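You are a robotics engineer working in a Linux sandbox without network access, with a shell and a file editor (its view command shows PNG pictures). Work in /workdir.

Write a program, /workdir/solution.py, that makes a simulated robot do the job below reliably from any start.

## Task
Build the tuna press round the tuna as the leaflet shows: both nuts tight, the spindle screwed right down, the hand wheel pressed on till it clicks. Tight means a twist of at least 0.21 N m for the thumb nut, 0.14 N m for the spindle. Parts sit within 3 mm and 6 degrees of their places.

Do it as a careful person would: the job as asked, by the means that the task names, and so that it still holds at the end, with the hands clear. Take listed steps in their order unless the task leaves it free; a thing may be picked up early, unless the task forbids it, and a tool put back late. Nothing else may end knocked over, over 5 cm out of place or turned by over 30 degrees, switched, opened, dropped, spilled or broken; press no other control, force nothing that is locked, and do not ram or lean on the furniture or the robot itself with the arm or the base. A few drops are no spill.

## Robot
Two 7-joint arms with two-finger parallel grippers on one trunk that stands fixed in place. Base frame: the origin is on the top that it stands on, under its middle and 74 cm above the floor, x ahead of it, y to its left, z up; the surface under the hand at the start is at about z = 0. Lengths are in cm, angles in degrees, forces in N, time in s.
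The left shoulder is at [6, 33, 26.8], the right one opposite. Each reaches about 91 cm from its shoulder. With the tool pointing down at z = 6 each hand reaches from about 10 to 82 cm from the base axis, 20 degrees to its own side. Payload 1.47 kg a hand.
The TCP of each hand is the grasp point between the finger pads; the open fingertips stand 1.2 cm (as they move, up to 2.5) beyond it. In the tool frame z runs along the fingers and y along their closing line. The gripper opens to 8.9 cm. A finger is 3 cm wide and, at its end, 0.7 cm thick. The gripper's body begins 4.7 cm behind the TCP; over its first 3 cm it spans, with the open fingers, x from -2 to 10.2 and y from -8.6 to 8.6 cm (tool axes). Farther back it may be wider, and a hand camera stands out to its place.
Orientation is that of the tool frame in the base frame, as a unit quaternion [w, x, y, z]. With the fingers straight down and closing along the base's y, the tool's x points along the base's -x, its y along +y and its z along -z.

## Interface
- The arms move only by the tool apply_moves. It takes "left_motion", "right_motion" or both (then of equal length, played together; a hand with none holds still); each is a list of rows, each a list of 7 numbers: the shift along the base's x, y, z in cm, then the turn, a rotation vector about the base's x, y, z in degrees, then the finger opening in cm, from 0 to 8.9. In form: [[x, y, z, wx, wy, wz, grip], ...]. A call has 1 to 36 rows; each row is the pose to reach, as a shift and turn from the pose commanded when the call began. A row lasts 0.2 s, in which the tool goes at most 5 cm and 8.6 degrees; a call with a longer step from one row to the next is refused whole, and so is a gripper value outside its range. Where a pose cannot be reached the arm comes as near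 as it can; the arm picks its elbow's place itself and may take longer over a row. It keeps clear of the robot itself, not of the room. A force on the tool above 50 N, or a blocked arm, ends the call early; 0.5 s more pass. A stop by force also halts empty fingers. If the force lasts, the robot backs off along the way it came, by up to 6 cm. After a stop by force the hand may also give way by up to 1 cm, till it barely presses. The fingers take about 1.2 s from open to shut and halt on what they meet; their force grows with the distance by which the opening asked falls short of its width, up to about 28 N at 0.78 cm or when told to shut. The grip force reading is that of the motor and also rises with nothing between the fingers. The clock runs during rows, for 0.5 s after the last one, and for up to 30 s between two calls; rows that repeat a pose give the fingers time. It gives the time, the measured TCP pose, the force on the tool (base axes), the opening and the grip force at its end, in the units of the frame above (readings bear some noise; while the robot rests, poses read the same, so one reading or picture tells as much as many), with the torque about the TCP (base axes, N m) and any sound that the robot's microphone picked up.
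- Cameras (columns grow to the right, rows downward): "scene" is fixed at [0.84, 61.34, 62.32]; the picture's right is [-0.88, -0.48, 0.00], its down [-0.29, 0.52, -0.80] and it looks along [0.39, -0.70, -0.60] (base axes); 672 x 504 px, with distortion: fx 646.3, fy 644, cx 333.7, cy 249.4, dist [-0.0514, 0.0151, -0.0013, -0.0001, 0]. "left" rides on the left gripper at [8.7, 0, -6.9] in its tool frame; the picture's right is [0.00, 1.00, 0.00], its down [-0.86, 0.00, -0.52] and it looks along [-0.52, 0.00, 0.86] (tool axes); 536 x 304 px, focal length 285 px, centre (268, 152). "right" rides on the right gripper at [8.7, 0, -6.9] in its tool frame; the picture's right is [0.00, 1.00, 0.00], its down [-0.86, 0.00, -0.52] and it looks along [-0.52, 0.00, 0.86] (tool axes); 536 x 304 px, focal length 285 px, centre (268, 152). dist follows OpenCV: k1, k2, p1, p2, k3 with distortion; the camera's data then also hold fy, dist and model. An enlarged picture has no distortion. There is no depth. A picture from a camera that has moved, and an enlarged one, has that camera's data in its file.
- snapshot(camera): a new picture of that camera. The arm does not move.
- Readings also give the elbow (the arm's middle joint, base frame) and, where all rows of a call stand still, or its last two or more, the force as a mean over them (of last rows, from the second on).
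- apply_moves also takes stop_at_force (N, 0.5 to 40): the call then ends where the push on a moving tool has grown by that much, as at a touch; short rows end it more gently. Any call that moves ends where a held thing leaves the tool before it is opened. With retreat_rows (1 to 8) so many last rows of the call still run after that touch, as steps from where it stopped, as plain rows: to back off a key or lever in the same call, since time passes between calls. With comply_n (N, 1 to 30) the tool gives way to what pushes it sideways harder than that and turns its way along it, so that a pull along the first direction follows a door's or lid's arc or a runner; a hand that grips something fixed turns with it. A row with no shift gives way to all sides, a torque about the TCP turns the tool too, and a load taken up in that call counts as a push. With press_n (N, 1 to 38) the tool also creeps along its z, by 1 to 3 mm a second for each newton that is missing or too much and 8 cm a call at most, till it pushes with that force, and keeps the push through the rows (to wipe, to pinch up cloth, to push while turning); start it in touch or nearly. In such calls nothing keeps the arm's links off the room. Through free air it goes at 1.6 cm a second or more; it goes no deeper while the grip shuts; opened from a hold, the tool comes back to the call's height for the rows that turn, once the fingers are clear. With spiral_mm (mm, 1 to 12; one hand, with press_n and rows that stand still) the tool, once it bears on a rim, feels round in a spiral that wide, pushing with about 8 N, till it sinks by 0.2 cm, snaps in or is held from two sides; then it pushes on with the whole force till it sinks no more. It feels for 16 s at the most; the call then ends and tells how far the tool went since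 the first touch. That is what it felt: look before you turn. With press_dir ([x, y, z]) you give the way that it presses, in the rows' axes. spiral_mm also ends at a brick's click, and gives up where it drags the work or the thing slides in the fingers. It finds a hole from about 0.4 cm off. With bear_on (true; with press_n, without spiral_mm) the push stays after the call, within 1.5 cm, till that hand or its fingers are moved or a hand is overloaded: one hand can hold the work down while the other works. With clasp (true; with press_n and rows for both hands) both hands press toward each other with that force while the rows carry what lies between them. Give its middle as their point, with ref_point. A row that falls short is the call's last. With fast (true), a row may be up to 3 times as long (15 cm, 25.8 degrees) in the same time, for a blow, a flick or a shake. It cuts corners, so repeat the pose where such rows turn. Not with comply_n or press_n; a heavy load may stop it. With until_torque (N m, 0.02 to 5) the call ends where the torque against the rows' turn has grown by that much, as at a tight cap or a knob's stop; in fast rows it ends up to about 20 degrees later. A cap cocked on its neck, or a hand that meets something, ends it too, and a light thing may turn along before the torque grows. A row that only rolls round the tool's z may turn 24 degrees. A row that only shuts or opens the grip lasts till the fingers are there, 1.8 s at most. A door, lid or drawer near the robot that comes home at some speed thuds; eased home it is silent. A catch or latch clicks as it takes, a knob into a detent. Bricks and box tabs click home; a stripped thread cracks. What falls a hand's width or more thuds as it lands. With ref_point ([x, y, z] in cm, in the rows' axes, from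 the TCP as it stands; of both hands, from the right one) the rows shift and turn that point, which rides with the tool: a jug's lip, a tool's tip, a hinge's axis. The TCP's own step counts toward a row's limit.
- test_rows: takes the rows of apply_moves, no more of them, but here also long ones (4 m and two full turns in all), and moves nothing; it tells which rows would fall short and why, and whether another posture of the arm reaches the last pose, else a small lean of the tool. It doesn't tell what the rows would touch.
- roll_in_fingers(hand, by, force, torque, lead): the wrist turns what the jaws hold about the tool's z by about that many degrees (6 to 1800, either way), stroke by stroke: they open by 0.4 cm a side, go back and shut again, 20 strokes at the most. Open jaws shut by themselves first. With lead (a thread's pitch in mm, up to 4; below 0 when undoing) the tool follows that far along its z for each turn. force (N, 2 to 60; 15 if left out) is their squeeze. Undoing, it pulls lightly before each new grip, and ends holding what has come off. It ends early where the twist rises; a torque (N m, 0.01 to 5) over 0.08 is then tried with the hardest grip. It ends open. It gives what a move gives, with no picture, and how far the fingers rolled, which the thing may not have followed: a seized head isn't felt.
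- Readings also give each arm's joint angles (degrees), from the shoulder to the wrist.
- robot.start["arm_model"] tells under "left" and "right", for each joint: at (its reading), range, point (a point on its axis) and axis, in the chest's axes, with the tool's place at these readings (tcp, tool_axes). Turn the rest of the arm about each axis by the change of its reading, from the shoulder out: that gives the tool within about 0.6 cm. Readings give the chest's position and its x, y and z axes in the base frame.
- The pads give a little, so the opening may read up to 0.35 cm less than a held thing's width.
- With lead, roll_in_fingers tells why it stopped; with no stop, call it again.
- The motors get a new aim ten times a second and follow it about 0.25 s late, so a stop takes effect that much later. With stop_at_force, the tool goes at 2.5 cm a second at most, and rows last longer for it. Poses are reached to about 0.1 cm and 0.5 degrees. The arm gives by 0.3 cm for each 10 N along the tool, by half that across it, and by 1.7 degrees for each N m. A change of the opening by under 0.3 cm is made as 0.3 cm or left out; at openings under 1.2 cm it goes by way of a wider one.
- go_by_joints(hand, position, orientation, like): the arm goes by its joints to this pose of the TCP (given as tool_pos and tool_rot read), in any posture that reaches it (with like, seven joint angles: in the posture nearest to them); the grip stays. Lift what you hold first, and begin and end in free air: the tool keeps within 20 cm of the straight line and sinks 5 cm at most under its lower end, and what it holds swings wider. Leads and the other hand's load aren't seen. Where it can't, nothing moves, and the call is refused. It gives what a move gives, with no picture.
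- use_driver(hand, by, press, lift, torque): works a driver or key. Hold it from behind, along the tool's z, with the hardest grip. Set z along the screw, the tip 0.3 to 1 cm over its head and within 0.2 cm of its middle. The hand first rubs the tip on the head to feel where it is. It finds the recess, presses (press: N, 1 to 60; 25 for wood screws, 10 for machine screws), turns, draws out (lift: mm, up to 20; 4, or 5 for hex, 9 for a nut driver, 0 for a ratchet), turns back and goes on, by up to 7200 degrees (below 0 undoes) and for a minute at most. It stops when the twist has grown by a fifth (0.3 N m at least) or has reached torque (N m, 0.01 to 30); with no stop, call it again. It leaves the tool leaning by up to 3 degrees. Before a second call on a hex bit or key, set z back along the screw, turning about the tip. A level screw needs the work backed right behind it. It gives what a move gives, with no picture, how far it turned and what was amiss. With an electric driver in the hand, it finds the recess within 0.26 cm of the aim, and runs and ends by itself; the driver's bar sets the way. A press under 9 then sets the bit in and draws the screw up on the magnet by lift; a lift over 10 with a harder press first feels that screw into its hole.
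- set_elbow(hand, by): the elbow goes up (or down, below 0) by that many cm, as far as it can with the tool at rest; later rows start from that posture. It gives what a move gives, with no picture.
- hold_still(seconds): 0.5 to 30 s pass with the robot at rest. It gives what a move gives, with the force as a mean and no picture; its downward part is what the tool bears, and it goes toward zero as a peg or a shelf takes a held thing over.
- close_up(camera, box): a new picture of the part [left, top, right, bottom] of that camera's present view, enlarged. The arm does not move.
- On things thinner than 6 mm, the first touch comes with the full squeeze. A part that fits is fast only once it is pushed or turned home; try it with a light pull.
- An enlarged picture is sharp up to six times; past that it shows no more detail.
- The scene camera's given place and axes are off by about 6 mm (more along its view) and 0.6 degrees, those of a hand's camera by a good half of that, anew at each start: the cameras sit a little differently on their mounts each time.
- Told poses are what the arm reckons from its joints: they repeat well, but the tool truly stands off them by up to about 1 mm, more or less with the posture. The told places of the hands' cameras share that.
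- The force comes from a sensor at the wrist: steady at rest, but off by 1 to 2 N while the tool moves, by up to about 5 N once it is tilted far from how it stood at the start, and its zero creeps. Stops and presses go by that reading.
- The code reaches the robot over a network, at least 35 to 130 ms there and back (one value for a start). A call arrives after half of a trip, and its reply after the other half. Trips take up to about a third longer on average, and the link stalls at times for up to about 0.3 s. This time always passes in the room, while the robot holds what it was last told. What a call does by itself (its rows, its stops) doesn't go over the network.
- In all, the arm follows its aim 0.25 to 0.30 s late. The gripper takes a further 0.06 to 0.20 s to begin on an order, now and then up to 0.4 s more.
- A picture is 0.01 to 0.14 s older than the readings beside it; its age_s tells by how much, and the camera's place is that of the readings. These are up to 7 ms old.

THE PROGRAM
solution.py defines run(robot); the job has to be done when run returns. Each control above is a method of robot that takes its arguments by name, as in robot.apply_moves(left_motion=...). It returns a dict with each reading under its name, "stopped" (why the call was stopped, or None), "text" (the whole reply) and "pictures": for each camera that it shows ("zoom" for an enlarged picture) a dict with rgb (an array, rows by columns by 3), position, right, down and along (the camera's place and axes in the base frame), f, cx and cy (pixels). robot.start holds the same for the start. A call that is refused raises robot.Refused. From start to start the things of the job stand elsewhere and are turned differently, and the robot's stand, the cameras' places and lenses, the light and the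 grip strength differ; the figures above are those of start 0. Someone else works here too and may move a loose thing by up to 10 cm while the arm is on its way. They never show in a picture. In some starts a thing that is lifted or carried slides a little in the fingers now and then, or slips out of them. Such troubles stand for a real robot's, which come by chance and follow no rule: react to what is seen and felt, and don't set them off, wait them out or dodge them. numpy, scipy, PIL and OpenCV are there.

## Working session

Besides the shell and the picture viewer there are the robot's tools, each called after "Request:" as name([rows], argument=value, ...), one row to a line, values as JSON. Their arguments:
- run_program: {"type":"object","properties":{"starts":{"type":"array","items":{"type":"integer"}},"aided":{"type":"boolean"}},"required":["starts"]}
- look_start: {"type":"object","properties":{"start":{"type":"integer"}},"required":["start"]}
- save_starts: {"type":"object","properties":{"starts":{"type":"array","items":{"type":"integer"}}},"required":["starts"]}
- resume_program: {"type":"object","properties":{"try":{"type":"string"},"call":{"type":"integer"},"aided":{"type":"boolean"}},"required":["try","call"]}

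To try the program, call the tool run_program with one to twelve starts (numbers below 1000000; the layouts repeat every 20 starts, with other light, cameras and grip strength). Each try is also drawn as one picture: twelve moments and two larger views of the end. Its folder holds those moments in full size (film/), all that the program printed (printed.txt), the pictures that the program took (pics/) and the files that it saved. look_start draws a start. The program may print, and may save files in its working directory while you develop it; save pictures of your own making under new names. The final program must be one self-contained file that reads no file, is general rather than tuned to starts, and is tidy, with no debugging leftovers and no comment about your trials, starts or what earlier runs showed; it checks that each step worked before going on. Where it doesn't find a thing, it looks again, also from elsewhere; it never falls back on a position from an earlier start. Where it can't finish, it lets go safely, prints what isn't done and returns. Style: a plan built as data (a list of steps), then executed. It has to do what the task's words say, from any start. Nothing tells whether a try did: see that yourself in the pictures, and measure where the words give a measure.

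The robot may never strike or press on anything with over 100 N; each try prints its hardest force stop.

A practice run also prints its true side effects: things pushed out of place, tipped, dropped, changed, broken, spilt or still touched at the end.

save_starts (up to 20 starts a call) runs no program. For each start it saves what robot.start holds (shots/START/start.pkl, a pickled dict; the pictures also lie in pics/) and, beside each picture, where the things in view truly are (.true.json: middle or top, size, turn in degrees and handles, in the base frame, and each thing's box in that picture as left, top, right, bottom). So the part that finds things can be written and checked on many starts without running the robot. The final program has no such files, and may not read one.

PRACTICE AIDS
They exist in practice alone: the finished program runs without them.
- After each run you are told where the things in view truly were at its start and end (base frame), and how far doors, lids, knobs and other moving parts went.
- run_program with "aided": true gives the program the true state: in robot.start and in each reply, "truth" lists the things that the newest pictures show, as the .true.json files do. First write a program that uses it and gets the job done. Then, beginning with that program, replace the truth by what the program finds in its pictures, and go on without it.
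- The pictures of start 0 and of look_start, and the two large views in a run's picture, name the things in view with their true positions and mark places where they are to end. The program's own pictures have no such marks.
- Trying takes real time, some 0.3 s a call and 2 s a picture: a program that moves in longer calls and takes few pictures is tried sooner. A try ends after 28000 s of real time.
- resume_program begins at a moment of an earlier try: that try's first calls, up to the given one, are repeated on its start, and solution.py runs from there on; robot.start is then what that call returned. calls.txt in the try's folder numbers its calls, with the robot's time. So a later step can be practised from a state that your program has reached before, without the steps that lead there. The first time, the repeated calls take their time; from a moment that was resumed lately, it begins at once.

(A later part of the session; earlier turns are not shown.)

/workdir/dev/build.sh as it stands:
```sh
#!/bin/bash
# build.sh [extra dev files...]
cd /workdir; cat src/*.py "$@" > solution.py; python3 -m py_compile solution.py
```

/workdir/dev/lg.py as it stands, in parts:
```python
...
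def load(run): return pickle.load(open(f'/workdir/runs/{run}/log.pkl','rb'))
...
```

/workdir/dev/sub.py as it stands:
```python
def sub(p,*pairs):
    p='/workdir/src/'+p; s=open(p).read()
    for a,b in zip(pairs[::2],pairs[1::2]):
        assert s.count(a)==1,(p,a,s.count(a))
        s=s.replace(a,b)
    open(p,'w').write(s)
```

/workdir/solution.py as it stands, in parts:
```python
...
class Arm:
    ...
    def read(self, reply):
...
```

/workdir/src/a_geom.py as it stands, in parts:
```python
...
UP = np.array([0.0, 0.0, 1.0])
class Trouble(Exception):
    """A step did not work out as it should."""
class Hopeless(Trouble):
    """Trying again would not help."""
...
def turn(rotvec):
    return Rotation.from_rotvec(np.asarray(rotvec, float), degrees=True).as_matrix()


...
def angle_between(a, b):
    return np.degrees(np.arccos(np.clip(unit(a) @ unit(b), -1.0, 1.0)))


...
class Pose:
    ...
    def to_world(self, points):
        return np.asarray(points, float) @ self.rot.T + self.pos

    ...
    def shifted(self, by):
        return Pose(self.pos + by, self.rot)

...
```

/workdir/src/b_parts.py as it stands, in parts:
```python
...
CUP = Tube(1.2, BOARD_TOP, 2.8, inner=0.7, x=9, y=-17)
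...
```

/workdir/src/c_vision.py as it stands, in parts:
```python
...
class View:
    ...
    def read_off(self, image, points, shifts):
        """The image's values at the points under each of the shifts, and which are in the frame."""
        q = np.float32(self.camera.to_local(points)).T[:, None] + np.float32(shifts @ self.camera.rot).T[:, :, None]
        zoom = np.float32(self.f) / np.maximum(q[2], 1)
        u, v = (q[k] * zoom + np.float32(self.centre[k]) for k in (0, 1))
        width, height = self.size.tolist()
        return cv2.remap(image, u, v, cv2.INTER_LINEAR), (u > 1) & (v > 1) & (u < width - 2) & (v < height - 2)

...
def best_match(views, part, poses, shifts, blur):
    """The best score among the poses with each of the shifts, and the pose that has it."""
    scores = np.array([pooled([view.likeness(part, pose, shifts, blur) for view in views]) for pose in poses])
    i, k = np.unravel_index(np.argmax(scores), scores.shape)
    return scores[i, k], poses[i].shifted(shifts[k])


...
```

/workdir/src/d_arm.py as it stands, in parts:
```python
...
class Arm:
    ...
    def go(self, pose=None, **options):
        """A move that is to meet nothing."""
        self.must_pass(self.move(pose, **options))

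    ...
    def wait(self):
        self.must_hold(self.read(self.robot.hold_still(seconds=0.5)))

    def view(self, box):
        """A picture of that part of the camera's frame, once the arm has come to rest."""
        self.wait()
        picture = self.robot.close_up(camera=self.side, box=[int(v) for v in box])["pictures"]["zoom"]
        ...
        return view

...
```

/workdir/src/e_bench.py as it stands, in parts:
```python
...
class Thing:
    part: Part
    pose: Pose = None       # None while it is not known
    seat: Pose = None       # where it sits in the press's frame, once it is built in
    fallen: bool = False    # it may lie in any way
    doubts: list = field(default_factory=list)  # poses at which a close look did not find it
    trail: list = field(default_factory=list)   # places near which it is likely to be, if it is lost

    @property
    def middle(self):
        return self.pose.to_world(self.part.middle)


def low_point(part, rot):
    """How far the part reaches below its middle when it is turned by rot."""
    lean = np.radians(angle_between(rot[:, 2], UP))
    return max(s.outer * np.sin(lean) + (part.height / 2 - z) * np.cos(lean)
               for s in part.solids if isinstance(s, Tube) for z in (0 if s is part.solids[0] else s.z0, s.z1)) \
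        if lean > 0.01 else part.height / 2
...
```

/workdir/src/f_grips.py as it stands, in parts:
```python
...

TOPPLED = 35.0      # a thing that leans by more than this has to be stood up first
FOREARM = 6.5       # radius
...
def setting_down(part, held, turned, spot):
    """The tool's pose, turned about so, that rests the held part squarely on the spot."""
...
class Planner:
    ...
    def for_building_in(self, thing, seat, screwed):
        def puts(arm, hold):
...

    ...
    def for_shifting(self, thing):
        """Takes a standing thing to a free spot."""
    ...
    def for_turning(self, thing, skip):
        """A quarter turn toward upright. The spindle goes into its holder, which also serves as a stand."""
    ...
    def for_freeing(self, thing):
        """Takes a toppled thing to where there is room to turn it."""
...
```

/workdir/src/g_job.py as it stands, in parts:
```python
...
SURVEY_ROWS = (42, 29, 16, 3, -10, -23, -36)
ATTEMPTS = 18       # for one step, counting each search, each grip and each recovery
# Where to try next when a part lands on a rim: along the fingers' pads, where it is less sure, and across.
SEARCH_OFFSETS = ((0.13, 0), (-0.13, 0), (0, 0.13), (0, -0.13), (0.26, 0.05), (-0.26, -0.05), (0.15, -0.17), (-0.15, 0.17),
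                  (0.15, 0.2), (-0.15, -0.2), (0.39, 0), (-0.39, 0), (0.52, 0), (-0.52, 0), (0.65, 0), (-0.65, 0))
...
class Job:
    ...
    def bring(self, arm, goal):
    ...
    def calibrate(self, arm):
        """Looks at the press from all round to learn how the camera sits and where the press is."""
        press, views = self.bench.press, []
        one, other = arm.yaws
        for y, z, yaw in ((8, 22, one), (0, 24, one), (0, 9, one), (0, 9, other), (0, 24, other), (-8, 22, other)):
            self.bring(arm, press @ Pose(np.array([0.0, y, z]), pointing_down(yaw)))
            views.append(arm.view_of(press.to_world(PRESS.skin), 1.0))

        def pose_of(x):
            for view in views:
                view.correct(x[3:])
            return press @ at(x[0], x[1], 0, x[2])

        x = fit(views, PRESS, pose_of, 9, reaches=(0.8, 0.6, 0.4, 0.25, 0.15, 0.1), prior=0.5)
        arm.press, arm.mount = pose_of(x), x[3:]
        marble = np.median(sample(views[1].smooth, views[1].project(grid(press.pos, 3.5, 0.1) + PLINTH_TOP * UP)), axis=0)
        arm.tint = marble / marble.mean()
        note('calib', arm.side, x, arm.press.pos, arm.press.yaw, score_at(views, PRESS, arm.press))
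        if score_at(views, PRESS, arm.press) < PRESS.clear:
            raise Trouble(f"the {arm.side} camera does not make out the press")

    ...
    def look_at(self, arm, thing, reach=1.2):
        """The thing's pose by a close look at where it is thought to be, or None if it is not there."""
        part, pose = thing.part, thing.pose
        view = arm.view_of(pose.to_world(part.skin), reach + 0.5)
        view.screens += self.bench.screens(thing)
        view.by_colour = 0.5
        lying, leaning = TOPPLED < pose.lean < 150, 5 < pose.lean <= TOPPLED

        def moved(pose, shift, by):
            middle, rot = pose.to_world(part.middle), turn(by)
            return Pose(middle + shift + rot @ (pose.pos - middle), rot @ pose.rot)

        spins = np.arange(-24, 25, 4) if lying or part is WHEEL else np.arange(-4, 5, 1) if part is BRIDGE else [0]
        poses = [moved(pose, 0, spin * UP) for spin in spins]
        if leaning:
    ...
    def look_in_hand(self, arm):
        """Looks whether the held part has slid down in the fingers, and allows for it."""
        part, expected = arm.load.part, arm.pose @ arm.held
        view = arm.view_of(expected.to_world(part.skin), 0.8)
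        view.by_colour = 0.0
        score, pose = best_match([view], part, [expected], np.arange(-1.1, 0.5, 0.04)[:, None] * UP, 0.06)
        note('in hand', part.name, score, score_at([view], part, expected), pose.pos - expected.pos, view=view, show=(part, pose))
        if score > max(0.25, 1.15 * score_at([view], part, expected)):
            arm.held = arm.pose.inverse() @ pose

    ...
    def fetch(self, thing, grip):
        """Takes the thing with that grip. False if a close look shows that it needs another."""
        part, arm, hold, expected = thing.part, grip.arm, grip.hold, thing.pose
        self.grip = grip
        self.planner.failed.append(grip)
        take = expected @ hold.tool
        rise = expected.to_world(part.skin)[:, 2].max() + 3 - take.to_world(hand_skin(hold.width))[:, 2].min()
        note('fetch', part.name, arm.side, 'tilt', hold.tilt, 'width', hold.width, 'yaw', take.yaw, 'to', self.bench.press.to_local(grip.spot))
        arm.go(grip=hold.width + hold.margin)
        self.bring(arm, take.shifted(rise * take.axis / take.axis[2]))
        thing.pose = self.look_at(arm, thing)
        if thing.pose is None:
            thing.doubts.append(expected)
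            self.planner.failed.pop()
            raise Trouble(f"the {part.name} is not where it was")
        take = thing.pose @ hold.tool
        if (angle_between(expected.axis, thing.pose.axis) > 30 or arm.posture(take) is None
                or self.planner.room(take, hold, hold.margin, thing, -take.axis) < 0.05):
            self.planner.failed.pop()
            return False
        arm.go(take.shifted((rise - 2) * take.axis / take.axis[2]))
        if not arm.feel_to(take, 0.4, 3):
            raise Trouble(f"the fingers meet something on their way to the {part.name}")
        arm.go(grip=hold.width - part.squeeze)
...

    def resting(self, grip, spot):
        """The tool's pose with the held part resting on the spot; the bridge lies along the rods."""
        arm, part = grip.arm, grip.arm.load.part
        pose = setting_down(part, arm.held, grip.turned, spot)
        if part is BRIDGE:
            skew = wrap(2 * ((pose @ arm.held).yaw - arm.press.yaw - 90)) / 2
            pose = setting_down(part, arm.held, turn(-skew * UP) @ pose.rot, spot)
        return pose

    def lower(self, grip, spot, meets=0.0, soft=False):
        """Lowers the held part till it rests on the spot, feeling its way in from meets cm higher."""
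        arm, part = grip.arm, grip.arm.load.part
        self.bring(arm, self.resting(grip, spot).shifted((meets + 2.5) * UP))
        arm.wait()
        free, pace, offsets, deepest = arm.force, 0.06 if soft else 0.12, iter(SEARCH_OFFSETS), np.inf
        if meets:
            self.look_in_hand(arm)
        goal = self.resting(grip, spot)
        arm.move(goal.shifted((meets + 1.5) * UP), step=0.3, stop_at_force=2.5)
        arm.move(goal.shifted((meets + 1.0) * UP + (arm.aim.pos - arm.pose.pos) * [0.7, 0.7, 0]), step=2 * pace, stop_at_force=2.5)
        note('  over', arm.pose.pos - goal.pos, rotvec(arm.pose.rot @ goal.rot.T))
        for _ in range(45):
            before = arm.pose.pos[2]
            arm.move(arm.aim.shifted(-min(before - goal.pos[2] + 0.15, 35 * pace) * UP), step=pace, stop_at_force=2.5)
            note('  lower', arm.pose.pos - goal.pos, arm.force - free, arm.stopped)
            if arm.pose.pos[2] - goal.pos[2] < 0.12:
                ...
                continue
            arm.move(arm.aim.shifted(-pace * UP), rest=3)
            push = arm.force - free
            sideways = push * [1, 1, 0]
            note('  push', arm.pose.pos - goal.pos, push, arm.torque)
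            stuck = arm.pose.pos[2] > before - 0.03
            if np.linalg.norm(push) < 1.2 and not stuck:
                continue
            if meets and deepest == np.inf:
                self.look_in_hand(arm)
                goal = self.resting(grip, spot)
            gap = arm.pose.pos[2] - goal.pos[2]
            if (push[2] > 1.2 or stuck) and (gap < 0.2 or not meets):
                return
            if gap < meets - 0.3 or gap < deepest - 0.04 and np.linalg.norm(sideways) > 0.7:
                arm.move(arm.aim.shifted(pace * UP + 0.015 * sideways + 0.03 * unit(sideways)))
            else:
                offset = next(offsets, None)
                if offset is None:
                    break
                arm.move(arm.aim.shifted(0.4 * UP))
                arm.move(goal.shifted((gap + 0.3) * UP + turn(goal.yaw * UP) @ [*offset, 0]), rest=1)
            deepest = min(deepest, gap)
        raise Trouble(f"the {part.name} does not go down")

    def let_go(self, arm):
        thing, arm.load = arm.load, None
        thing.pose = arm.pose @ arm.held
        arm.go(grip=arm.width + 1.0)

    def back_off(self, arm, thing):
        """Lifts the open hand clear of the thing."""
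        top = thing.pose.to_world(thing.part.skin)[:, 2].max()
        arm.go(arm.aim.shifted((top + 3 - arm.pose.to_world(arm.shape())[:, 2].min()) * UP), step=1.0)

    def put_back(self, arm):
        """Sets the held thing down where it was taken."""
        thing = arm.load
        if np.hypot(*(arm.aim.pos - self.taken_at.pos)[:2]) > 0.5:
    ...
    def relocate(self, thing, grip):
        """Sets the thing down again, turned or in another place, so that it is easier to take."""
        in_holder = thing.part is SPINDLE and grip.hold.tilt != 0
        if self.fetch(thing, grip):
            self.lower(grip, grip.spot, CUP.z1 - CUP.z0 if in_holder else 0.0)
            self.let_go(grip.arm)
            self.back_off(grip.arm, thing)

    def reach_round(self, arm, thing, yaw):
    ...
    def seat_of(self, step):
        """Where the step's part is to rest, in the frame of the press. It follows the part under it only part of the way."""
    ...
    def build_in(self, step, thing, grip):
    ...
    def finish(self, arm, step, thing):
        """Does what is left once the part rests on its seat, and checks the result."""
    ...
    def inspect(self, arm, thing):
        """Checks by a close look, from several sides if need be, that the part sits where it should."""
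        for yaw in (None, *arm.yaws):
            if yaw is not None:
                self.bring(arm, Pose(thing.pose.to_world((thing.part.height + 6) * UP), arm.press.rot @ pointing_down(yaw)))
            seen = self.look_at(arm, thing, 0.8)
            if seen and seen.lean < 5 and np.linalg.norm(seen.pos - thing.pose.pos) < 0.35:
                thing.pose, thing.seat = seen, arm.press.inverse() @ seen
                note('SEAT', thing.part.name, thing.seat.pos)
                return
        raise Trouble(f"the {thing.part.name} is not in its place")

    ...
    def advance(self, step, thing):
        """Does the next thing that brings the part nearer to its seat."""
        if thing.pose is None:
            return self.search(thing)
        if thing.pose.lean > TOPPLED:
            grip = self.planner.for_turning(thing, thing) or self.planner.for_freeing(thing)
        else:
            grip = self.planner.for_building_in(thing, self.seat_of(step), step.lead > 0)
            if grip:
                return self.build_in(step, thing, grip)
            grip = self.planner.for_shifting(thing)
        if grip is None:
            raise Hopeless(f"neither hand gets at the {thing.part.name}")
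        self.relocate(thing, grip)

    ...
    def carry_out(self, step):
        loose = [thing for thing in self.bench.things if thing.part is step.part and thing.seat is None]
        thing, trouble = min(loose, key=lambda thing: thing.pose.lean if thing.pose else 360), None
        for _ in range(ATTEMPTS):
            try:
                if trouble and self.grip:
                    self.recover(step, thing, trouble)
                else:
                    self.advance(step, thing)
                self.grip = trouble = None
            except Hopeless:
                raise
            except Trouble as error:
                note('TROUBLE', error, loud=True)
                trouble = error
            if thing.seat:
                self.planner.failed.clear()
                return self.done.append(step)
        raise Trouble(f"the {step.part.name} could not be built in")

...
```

```bash
cd /workdir/dev; export OMP_NUM_THREADS=1; cat sub.py; python - <<'E'
from sub import sub
sub('c_vision.py',
'''        """The image's values at the points under each of the shifts, and which are in the frame."""''',
'''        """The image's values at the points under each of the shifts, and which are in the frame. The others read 0."""''',
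'''        return cv2.remap(image, u, v, cv2.INTER_LINEAR), (u > 1) & (v > 1) & (u < width - 2) & (v < height - 2)''',
'''        shown = (u > 1) & (v > 1) & (u < width - 2) & (v < height - 2)
        return cv2.remap(image, np.where(shown, u, np.float32(-9)), v, cv2.INTER_LINEAR), shown''')
sub('g_job.py',
'reaches=(0.8, 0.6, 0.4, 0.25, 0.15, 0.1), prior=0.5','reaches=np.geomspace(1.8, 0.1, 20), prior=0.5',
'ATTEMPTS = 18 ','ATTEMPTS = 24 ',
'''        lying, leaning = TOPPLED < pose.lean < 150, 5 < pose.lean <= TOPPLED''',
'''        lying, leaning = TOPPLED < pose.lean < 150, LEANING < pose.lean <= TOPPLED''',
'''        """Looks whether the held part has slid down in the fingers, and allows for it."""''',
'''        """Looks whether the held part has slid in the fingers, and allows for it."""''',
'''        score, pose = best_match([view], part, [expected], np.arange(-1.1, 0.5, 0.04)[:, None] * UP, 0.06)''',
'''        from_above = angle_between(view.camera.pos - expected.to_world(part.middle), UP) < 20
        slides = np.arange(-0.5, 1.1, 0.04)[:, None] * (arm.pose.axis if from_above else -UP)
        score, pose = best_match([view], part, [expected], slides, 0.06)''',
'''    def resting(self, grip, spot):
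        """The tool's pose with the held part resting on the spot; the bridge lies along the rods."""
        arm, part = grip.arm, grip.arm.load.part
        pose = setting_down(part, arm.held, grip.turned, spot)''',
'''    def resting(self, grip):
        """The tool's pose with the held part resting on the grip's spot; the bridge lies along the rods."""
        arm, part = grip.arm, grip.arm.load.part
        pose = setting_down(part, arm.held, grip.turned, grip.spot)''',
'''turn(-skew * UP) @ pose.rot, spot)''','''turn(-skew * UP) @ pose.rot, grip.spot)''',
'''    def lower(self, grip, spot, meets=0.0, soft=False):
        """Lowers the held part till it rests on the spot, feeling its way in from meets cm higher."""
        arm, part = grip.arm, grip.arm.load.part
        self.bring(arm, self.resting(grip, spot).shifted((meets + 2.5) * UP))
        arm.wait()
        free, pace, offsets, deepest = arm.force, 0.06 if soft else 0.12, iter(SEARCH_OFFSETS), np.inf
        if meets:
            self.look_in_hand(arm)
        goal = self.resting(grip, spot)''',
'''    def lower(self, grip, meets=0.0, soft=False):
        """Lowers the held part till it rests on the grip's spot, feeling its way in from meets cm higher."""
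        arm, part = grip.arm, grip.arm.load.part
        self.bring(arm, self.resting(grip).shifted((meets + 2.5) * UP))
        arm.wait()
        free, pace, offsets, touches = arm.force, 0.06 if soft else 0.12, iter(SEARCH_OFFSETS), []
        if meets:
            self.look_in_hand(arm)
        goal = self.resting(grip)''',
'''            if meets and deepest == np.inf:
                self.look_in_hand(arm)
                goal = self.resting(grip, spot)
            gap = arm.pose.pos[2] - goal.pos[2]
            if (push[2] > 1.2 or stuck) and (gap < 0.2 or not meets):
                return
            if gap < meets - 0.3 or gap < deepest - 0.04 and np.linalg.norm(sideways) > 0.7:''',
'''            if meets and not touches:
                self.look_in_hand(arm)
                goal = self.resting(grip)
            gap = arm.pose.pos[2] - goal.pos[2]
            entered = gap < meets - 0.3
            on_bottom = entered and gap < 1.0 and sum(abs(gap - touch) < 0.06 for touch in touches) >= 3
            if (push[2] > 1.2 or stuck) and (gap < 0.2 or on_bottom or not meets):
                return
            if entered or gap < min(touches, default=np.inf) - 0.04 and np.linalg.norm(sideways) > 0.7:''',
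'''            deepest = min(deepest, gap)''','''            touches.append(gap)''',
'''    def let_go(self, arm):
        thing, arm.load = arm.load, None
        thing.pose = arm.pose @ arm.held
        arm.go(grip=arm.width + 1.0)
''','''    def let_go(self, arm):
        arm.load = None
        arm.go(grip=arm.width + 1.0)

    def carry(self, thing, grip, meets, soft=False):
        """Takes the thing to the grip's spot and lets go of it there. False if it needs another grip."""
        if not self.fetch(thing, grip):
            return False
        self.lower(grip, meets, soft)
        thing.pose = self.resting(grip) @ grip.arm.held
        self.let_go(grip.arm)
        return True
''',
'''        if self.fetch(thing, grip):
            self.lower(grip, grip.spot, CUP.z1 - CUP.z0 if in_holder else 0.0)
            self.let_go(grip.arm)
            self.back_off(grip.arm, thing)''',
'''        if self.carry(thing, grip, CUP.z1 - CUP.z0 if in_holder else 0.0):
            self.back_off(grip.arm, thing)''',
'''        if self.fetch(thing, grip):
            self.lower(grip, grip.spot, step.meets - step.rests, step.soft)
            self.let_go(grip.arm)
            thing.pose = Pose(grip.spot, turn(thing.pose.yaw * UP))
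            self.finish(grip.arm, step, thing)''',
'''        if self.carry(thing, grip, step.meets - step.rests, step.soft):
            self.finish(grip.arm, step, thing)''',
'''            if seen and seen.lean < 5 and''','''            if seen and seen.lean < LEANING and''',
'''        if thing.pose.lean > TOPPLED:
            grip = self.planner.for_turning(thing, thing) or self.planner.for_freeing(thing)
        else:
            grip = self.planner.for_building_in(thing, self.seat_of(step), step.lead > 0)
            if grip:
                return self.build_in(step, thing, grip)
            grip = self.planner.for_shifting(thing)
        if grip is None:
            raise Hopeless(f"neither hand gets at the {thing.part.name}")
''','''        if thing.pose.lean < LEANING:
            grip = self.planner.for_building_in(thing, self.seat_of(step), step.lead > 0)
            if grip:
                return self.build_in(step, thing, grip)
        if thing.pose.lean > TOPPLED:
            grip = self.planner.for_turning(thing, thing) or self.planner.for_freeing(thing)
        else:
            grip = self.planner.for_shifting(thing)
        if grip is None:
            thing.doubt()
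            raise Trouble(f"neither hand gets at the {thing.part.name}")
''',
'''        thing.pose = self.look_at(arm, thing)
        if thing.pose is None:
            thing.doubts.append(expected)
            self.planner.failed.pop()
            raise Trouble(f"the {part.name} is not where it was")
        take''','''        seen = self.look_at(arm, thing)
        if seen is None:
            thing.doubt()
            self.planner.failed.pop()
            raise Trouble(f"the {part.name} is not where it was")
        thing.pose = seen
        take''',
'''        raise Trouble(f"the {step.part.name} could not be built in")''','''        raise Trouble(f"the {step.part.name} could not be built in ({trouble or 'out of attempts'})")''')
sub('f_grips.py','''TOPPLED = 35.0      # a thing that leans by more than this has to be stood up first''',
'''LEANING = 5.0       # a thing that leans by more than this is first set down flat
TOPPLED = 35.0      # and one that leans by more than this has to be turned upright''')
sub('e_bench.py','''        return self.pose.to_world(self.part.middle)

''','''        return self.pose.to_world(self.part.middle)

    def doubt(self):
        """Gives up the pose, so that the thing is looked for anew, and less readily seen there."""
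        self.doubts.append(self.pose)
        self.pose = None

''','''  # poses at which a close look did not find it''','''  # poses at which it was seen, but could not be had''')
E
cat t16.py
```

```text
def sub(p,*pairs):
    p='/workdir/src/'+p; s=open(p).read()
    for a,b in zip(pairs[::2],pairs[1::2]):
        assert s.count(a)==1,(p,a,s.count(a))
        s=s.replace(a,b)
    open(p,'w').write(s)
from lib import *
import time,sys
B=pickle.load(open('bear.pkl','rb'))
ORDER=[(DISH,0,4.2),(BLOCK,0,4.6),(TUNA,0,6.7),(SLEEVE,0,4.6),(PLUNGER,0,9.7),(SPACER,8,4.2),(SPACER,-8,4.2),(BRIDGE,0,13.5),(NUT,8,14.7),(NUT,-8,14.7),(SPINDLE,0,13.2),(WHEEL,0,16.75)]
def true_things(b,T,s):
    for t in T:
        if t['name'] in NAMES:
            part=NAMES[t['name']]; c=np.array(t['centre'])
            rot=turn((90 if part is BRIDGE else 0)*UP) if t['tilt']<5 else swing(UP,heading(B[s])) if t['tilt']==90 else turn([180,0,0]) if t['tilt']>170 else turn([0,t['tilt'],0])
            b.things.append(Thing(part,Pose(c-rot@part.middle,rot)))
def desc(pl,th,g):
    take=th.pose@g.hold.tool; put=setting_down(th.part,g.hold.tool.inverse(),g.turned,g.spot)
    tl=lambda p:np.degrees(np.arcsin(p.rot[2,0]))
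    r1=pl.room(take,g.hold,g.hold.margin,th,-take.axis); r2=pl.room(put,g.hold,1,th,UP)
    return f"{th.part.name.split()[-1][:5]}:{g.arm.side[0].upper()}"+(f"t{tl(take):.0f}" if abs(tl(take))>1 else '')+(f"[{r1:.1f}]" if r1<1 else '')+(f">{r2:.1f}" if r2<.5 else '')
if __name__=='__main__':
  for s in range(int(sys.argv[1]),20,2):
    b,vs,T,_=scene(s); b.place_leaflet(vs); true_things(b,T,s)
    class Rb: start=pickle.load(open('survey.pkl','rb'))[s]['start']
    arms=[Arm(Rb,'left'),Arm(Rb,'right')]
    for a in arms: a.press=b.press
    pl=Planner(b,arms); o=[]; t0=time.time()
    for part,y,z in ORDER:
        th=[t for t in b.things if t.part is part and t.seat is None][0]
        try:
            while th.pose.lean>TOPPLED:
                g=pl.for_turning(th,th) or pl.for_freeing(th); o.append('*'+desc(pl,th,g)+(f'w{g.hold.width:.1f}@{b.press.to_local(g.spot)[:2].round()}' if not g.hold.tilt else '')); th.pose=setting_down(part,g.hold.tool.inverse(),g.turned,g.spot)@g.hold.tool.inverse()
                if len(o)>18: break
            g=pl.for_building_in(th,[0,y,z],part in(NUT,SPINDLE))
            if not g:
                g=pl.for_shifting(th); o.append('*'+desc(pl,th,g)+f'@{b.press.to_local(g.spot)[:2].round()}'); th.pose=setting_down(part,g.hold.tool.inverse(),g.turned,g.spot)@g.hold.tool.inverse()
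                g=pl.for_building_in(th,[0,y,z],part in(NUT,SPINDLE))
            o.append(desc(pl,th,g))
        except AttributeError as e: o.append('FAIL '+part.name)
        th.seat=at(0,y,z,90); th.pose=b.press@th.seat
    print(s,' '.join(x for x in o if x[0] in '*F' or 't' in x.split(':')[1] or '[' in x),f'{time.time()-t0:.0f}s',flush=True)
```

```bash
cd /workdir/dev; export OMP_NUM_THREADS=1; sed -i 's/            g=pl.for_building_in(th,\[0,y,z\],part in(NUT,SPINDLE))$/            g=th.pose.lean<LEANING and pl.for_building_in(th,[0,y,z],part in(NUT,SPINDLE))/' t16.py; sed -i 's/^                g=th.pose.lean<LEANING and /                g=/' t16.py; grep -n for_building t16.py; (python t16.py 0 > /tmp/a0 & python t16.py 1 > /tmp/a1; wait); cat /tmp/a0 /tmp/a1; (python t6.py 0 > /tmp/a0 & python t6.py 1 > /tmp/a1; wait); cat /tmp/a0 /tmp/a1 | cut -c1-200
```

```text
29:            g=th.pose.lean<LEANING and pl.for_building_in(th,[0,y,z],part in(NUT,SPINDLE))
32:                g=pl.for_building_in(th,[0,y,z],part in(NUT,SPINDLE))
0 *spind:Rt50[0.6] 2s
2 *sleev:Lt-11@[14. 22.] *spind:R[0.2]w4.8@[14.  4.] *spind:Rt50 2s
4 *spind:Lw2.9@[14. 14.] *spind:Lt50 2s
6 *sleev:Lt-16@[14. 26.] plung:Lt-12 *nut:Rt-12>0.5@[ 14. -10.] *spind:R[0.7]w1.0@[ 14. -10.] *spind:Lt-35[0.4] 3s
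8 plung:Lt-12 1s
10 *spind:Rt50[0.1] 1s
12 plung:Rt-24[0.3] *spind:Rw1.2@[ 14. -10.] *spind:Lt42 3s
14 plung:Lt-12 *nut:Rt50 *nut:Rt50[0.7] *spind:Rt50 2s
16 *spind:Rt50 1s
18 *spind:Rt-35[0.6] 1s
1 *sleev:Lt-23@[14. 28.] *nut:Rt-12@[  2. -34.] 3s
3 *sleev:Lt-20@[14. 24.] plung:Rt-12 *nut:Rt-24[0.5]@[14.  2.] *spind:Rt-35[1.0] 3s
5 plung:Lt-12 2s
7 *sleev:Lt16@[14. 20.] *nut:Rt-12@[  2. -34.] *spind:Rt-35 2s
9 *nut:Rt-12>0.5@[14.  2.] *nut:Rt-12@[  2. -34.] *spind:R[0.7]w2.9@[14.  2.] *spind:Rt-35[0.3] 4s
11 block:Lt-24[0.8]>0.1 *nut:Rt-12@[14.  4.] *spind:Rt50[0.3] 2s
13 *spind:L[0.7]w2.9@[14. -8.] *spind:Lt50 3s
15 plung:Rt-24[0.4] *spind:Lw4.8@[ 14. -10.] *spind:Lt50 3s
17 plung:Rt-12 *spind:Rw4.8@[ 14. -10.] *spind:Rt42 2s
19 plung:Lt-24 *nut:Rt-12>0.5@[ 14. -10.] *spind:Rt50 3s
leaflet 0.1 -0.2 -0.1 0.1 -0.5 0.0 0.0 0.0 -0.2 -0.1
bridge 67 63 68 70 62 67 68 71 70 67
drip dish 74 75 78 72 66 79 73 73 75 69
drain block 38 44 48 66 53 60 70 44 47 46
tuna 54 58 69 51 56 63 43 55 59 57
sleeve 75 60 73 59 71 71 80 66 79 73
plunger 73 79 69 68 56 69 63 71 78 66
hand wheel 71 61 74 68 73 72 74 71 69 67
thumb nut 79 63 65 62 66 62 73 70 75 49 74 64 79 68 75 70!14:0.2 72 68 75 70
spacer 59 58 62 52 68 60 59 57 58 44 63 62 67 66 67 61 68 61 64 62
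spindle 47 66 57 74 76 47 53 65 40 58
t 17 17 16 16 16 16 18 16 15 15
false spacer 24 17 13 16 12 19 20 14 20 11
false spindle 41[11 22  3] 29 30[11 18  3] 35[21 21  1] 32[ 21 -11   1] 26 28 27 29 30[15 23  3]
leaflet -0.2 -0.2 0.2 0.4 -0.5 0.0 0.0 0.0 0.0 0.2
bridge 71 72 66 64 63 67 67 59 71 66
drip dish 78 74 74 70 71 68 76 72 78 71
drain block 36 36 45 60 41 70 52 48 72 49
tuna 63 56 58 63 64 60 54 63 54 59
sleeve 59 49!3:0.7 73 54 78 80 68 65 77 79
plunger 70 68 67 71 68 73 71 66 68 63
hand wheel 67 54 68 56 59 76 73 70 70 74
thumb nut 69 63 67 64 70 63 61 56 66 54 69 68 74 72 76 70 79 78 72 64
spacer 66 61 58 52 58 56 57 54 60 58 72 66 66 61 64 57 69 64 59 56
spindle 74 72 68 62 59 36 49 53 74 50
t 16 17 17 17 16 17 17 16 16 15
false spacer 17 18 14 15 13 20 14 15 17 13
false spindle 28 39[21 -9  1] 55[18 15  3] 30[21 20  1] 29 35[21 15  1] 29 26 30[21 15  1] 26
```

```bash
cd /workdir; dev/build.sh dev/logger.py; python -c "import ast;ast.parse(open('solution.py').read())"; python -m pyflakes solution.py 2>/dev/null | head
```

```text
(no output)
```

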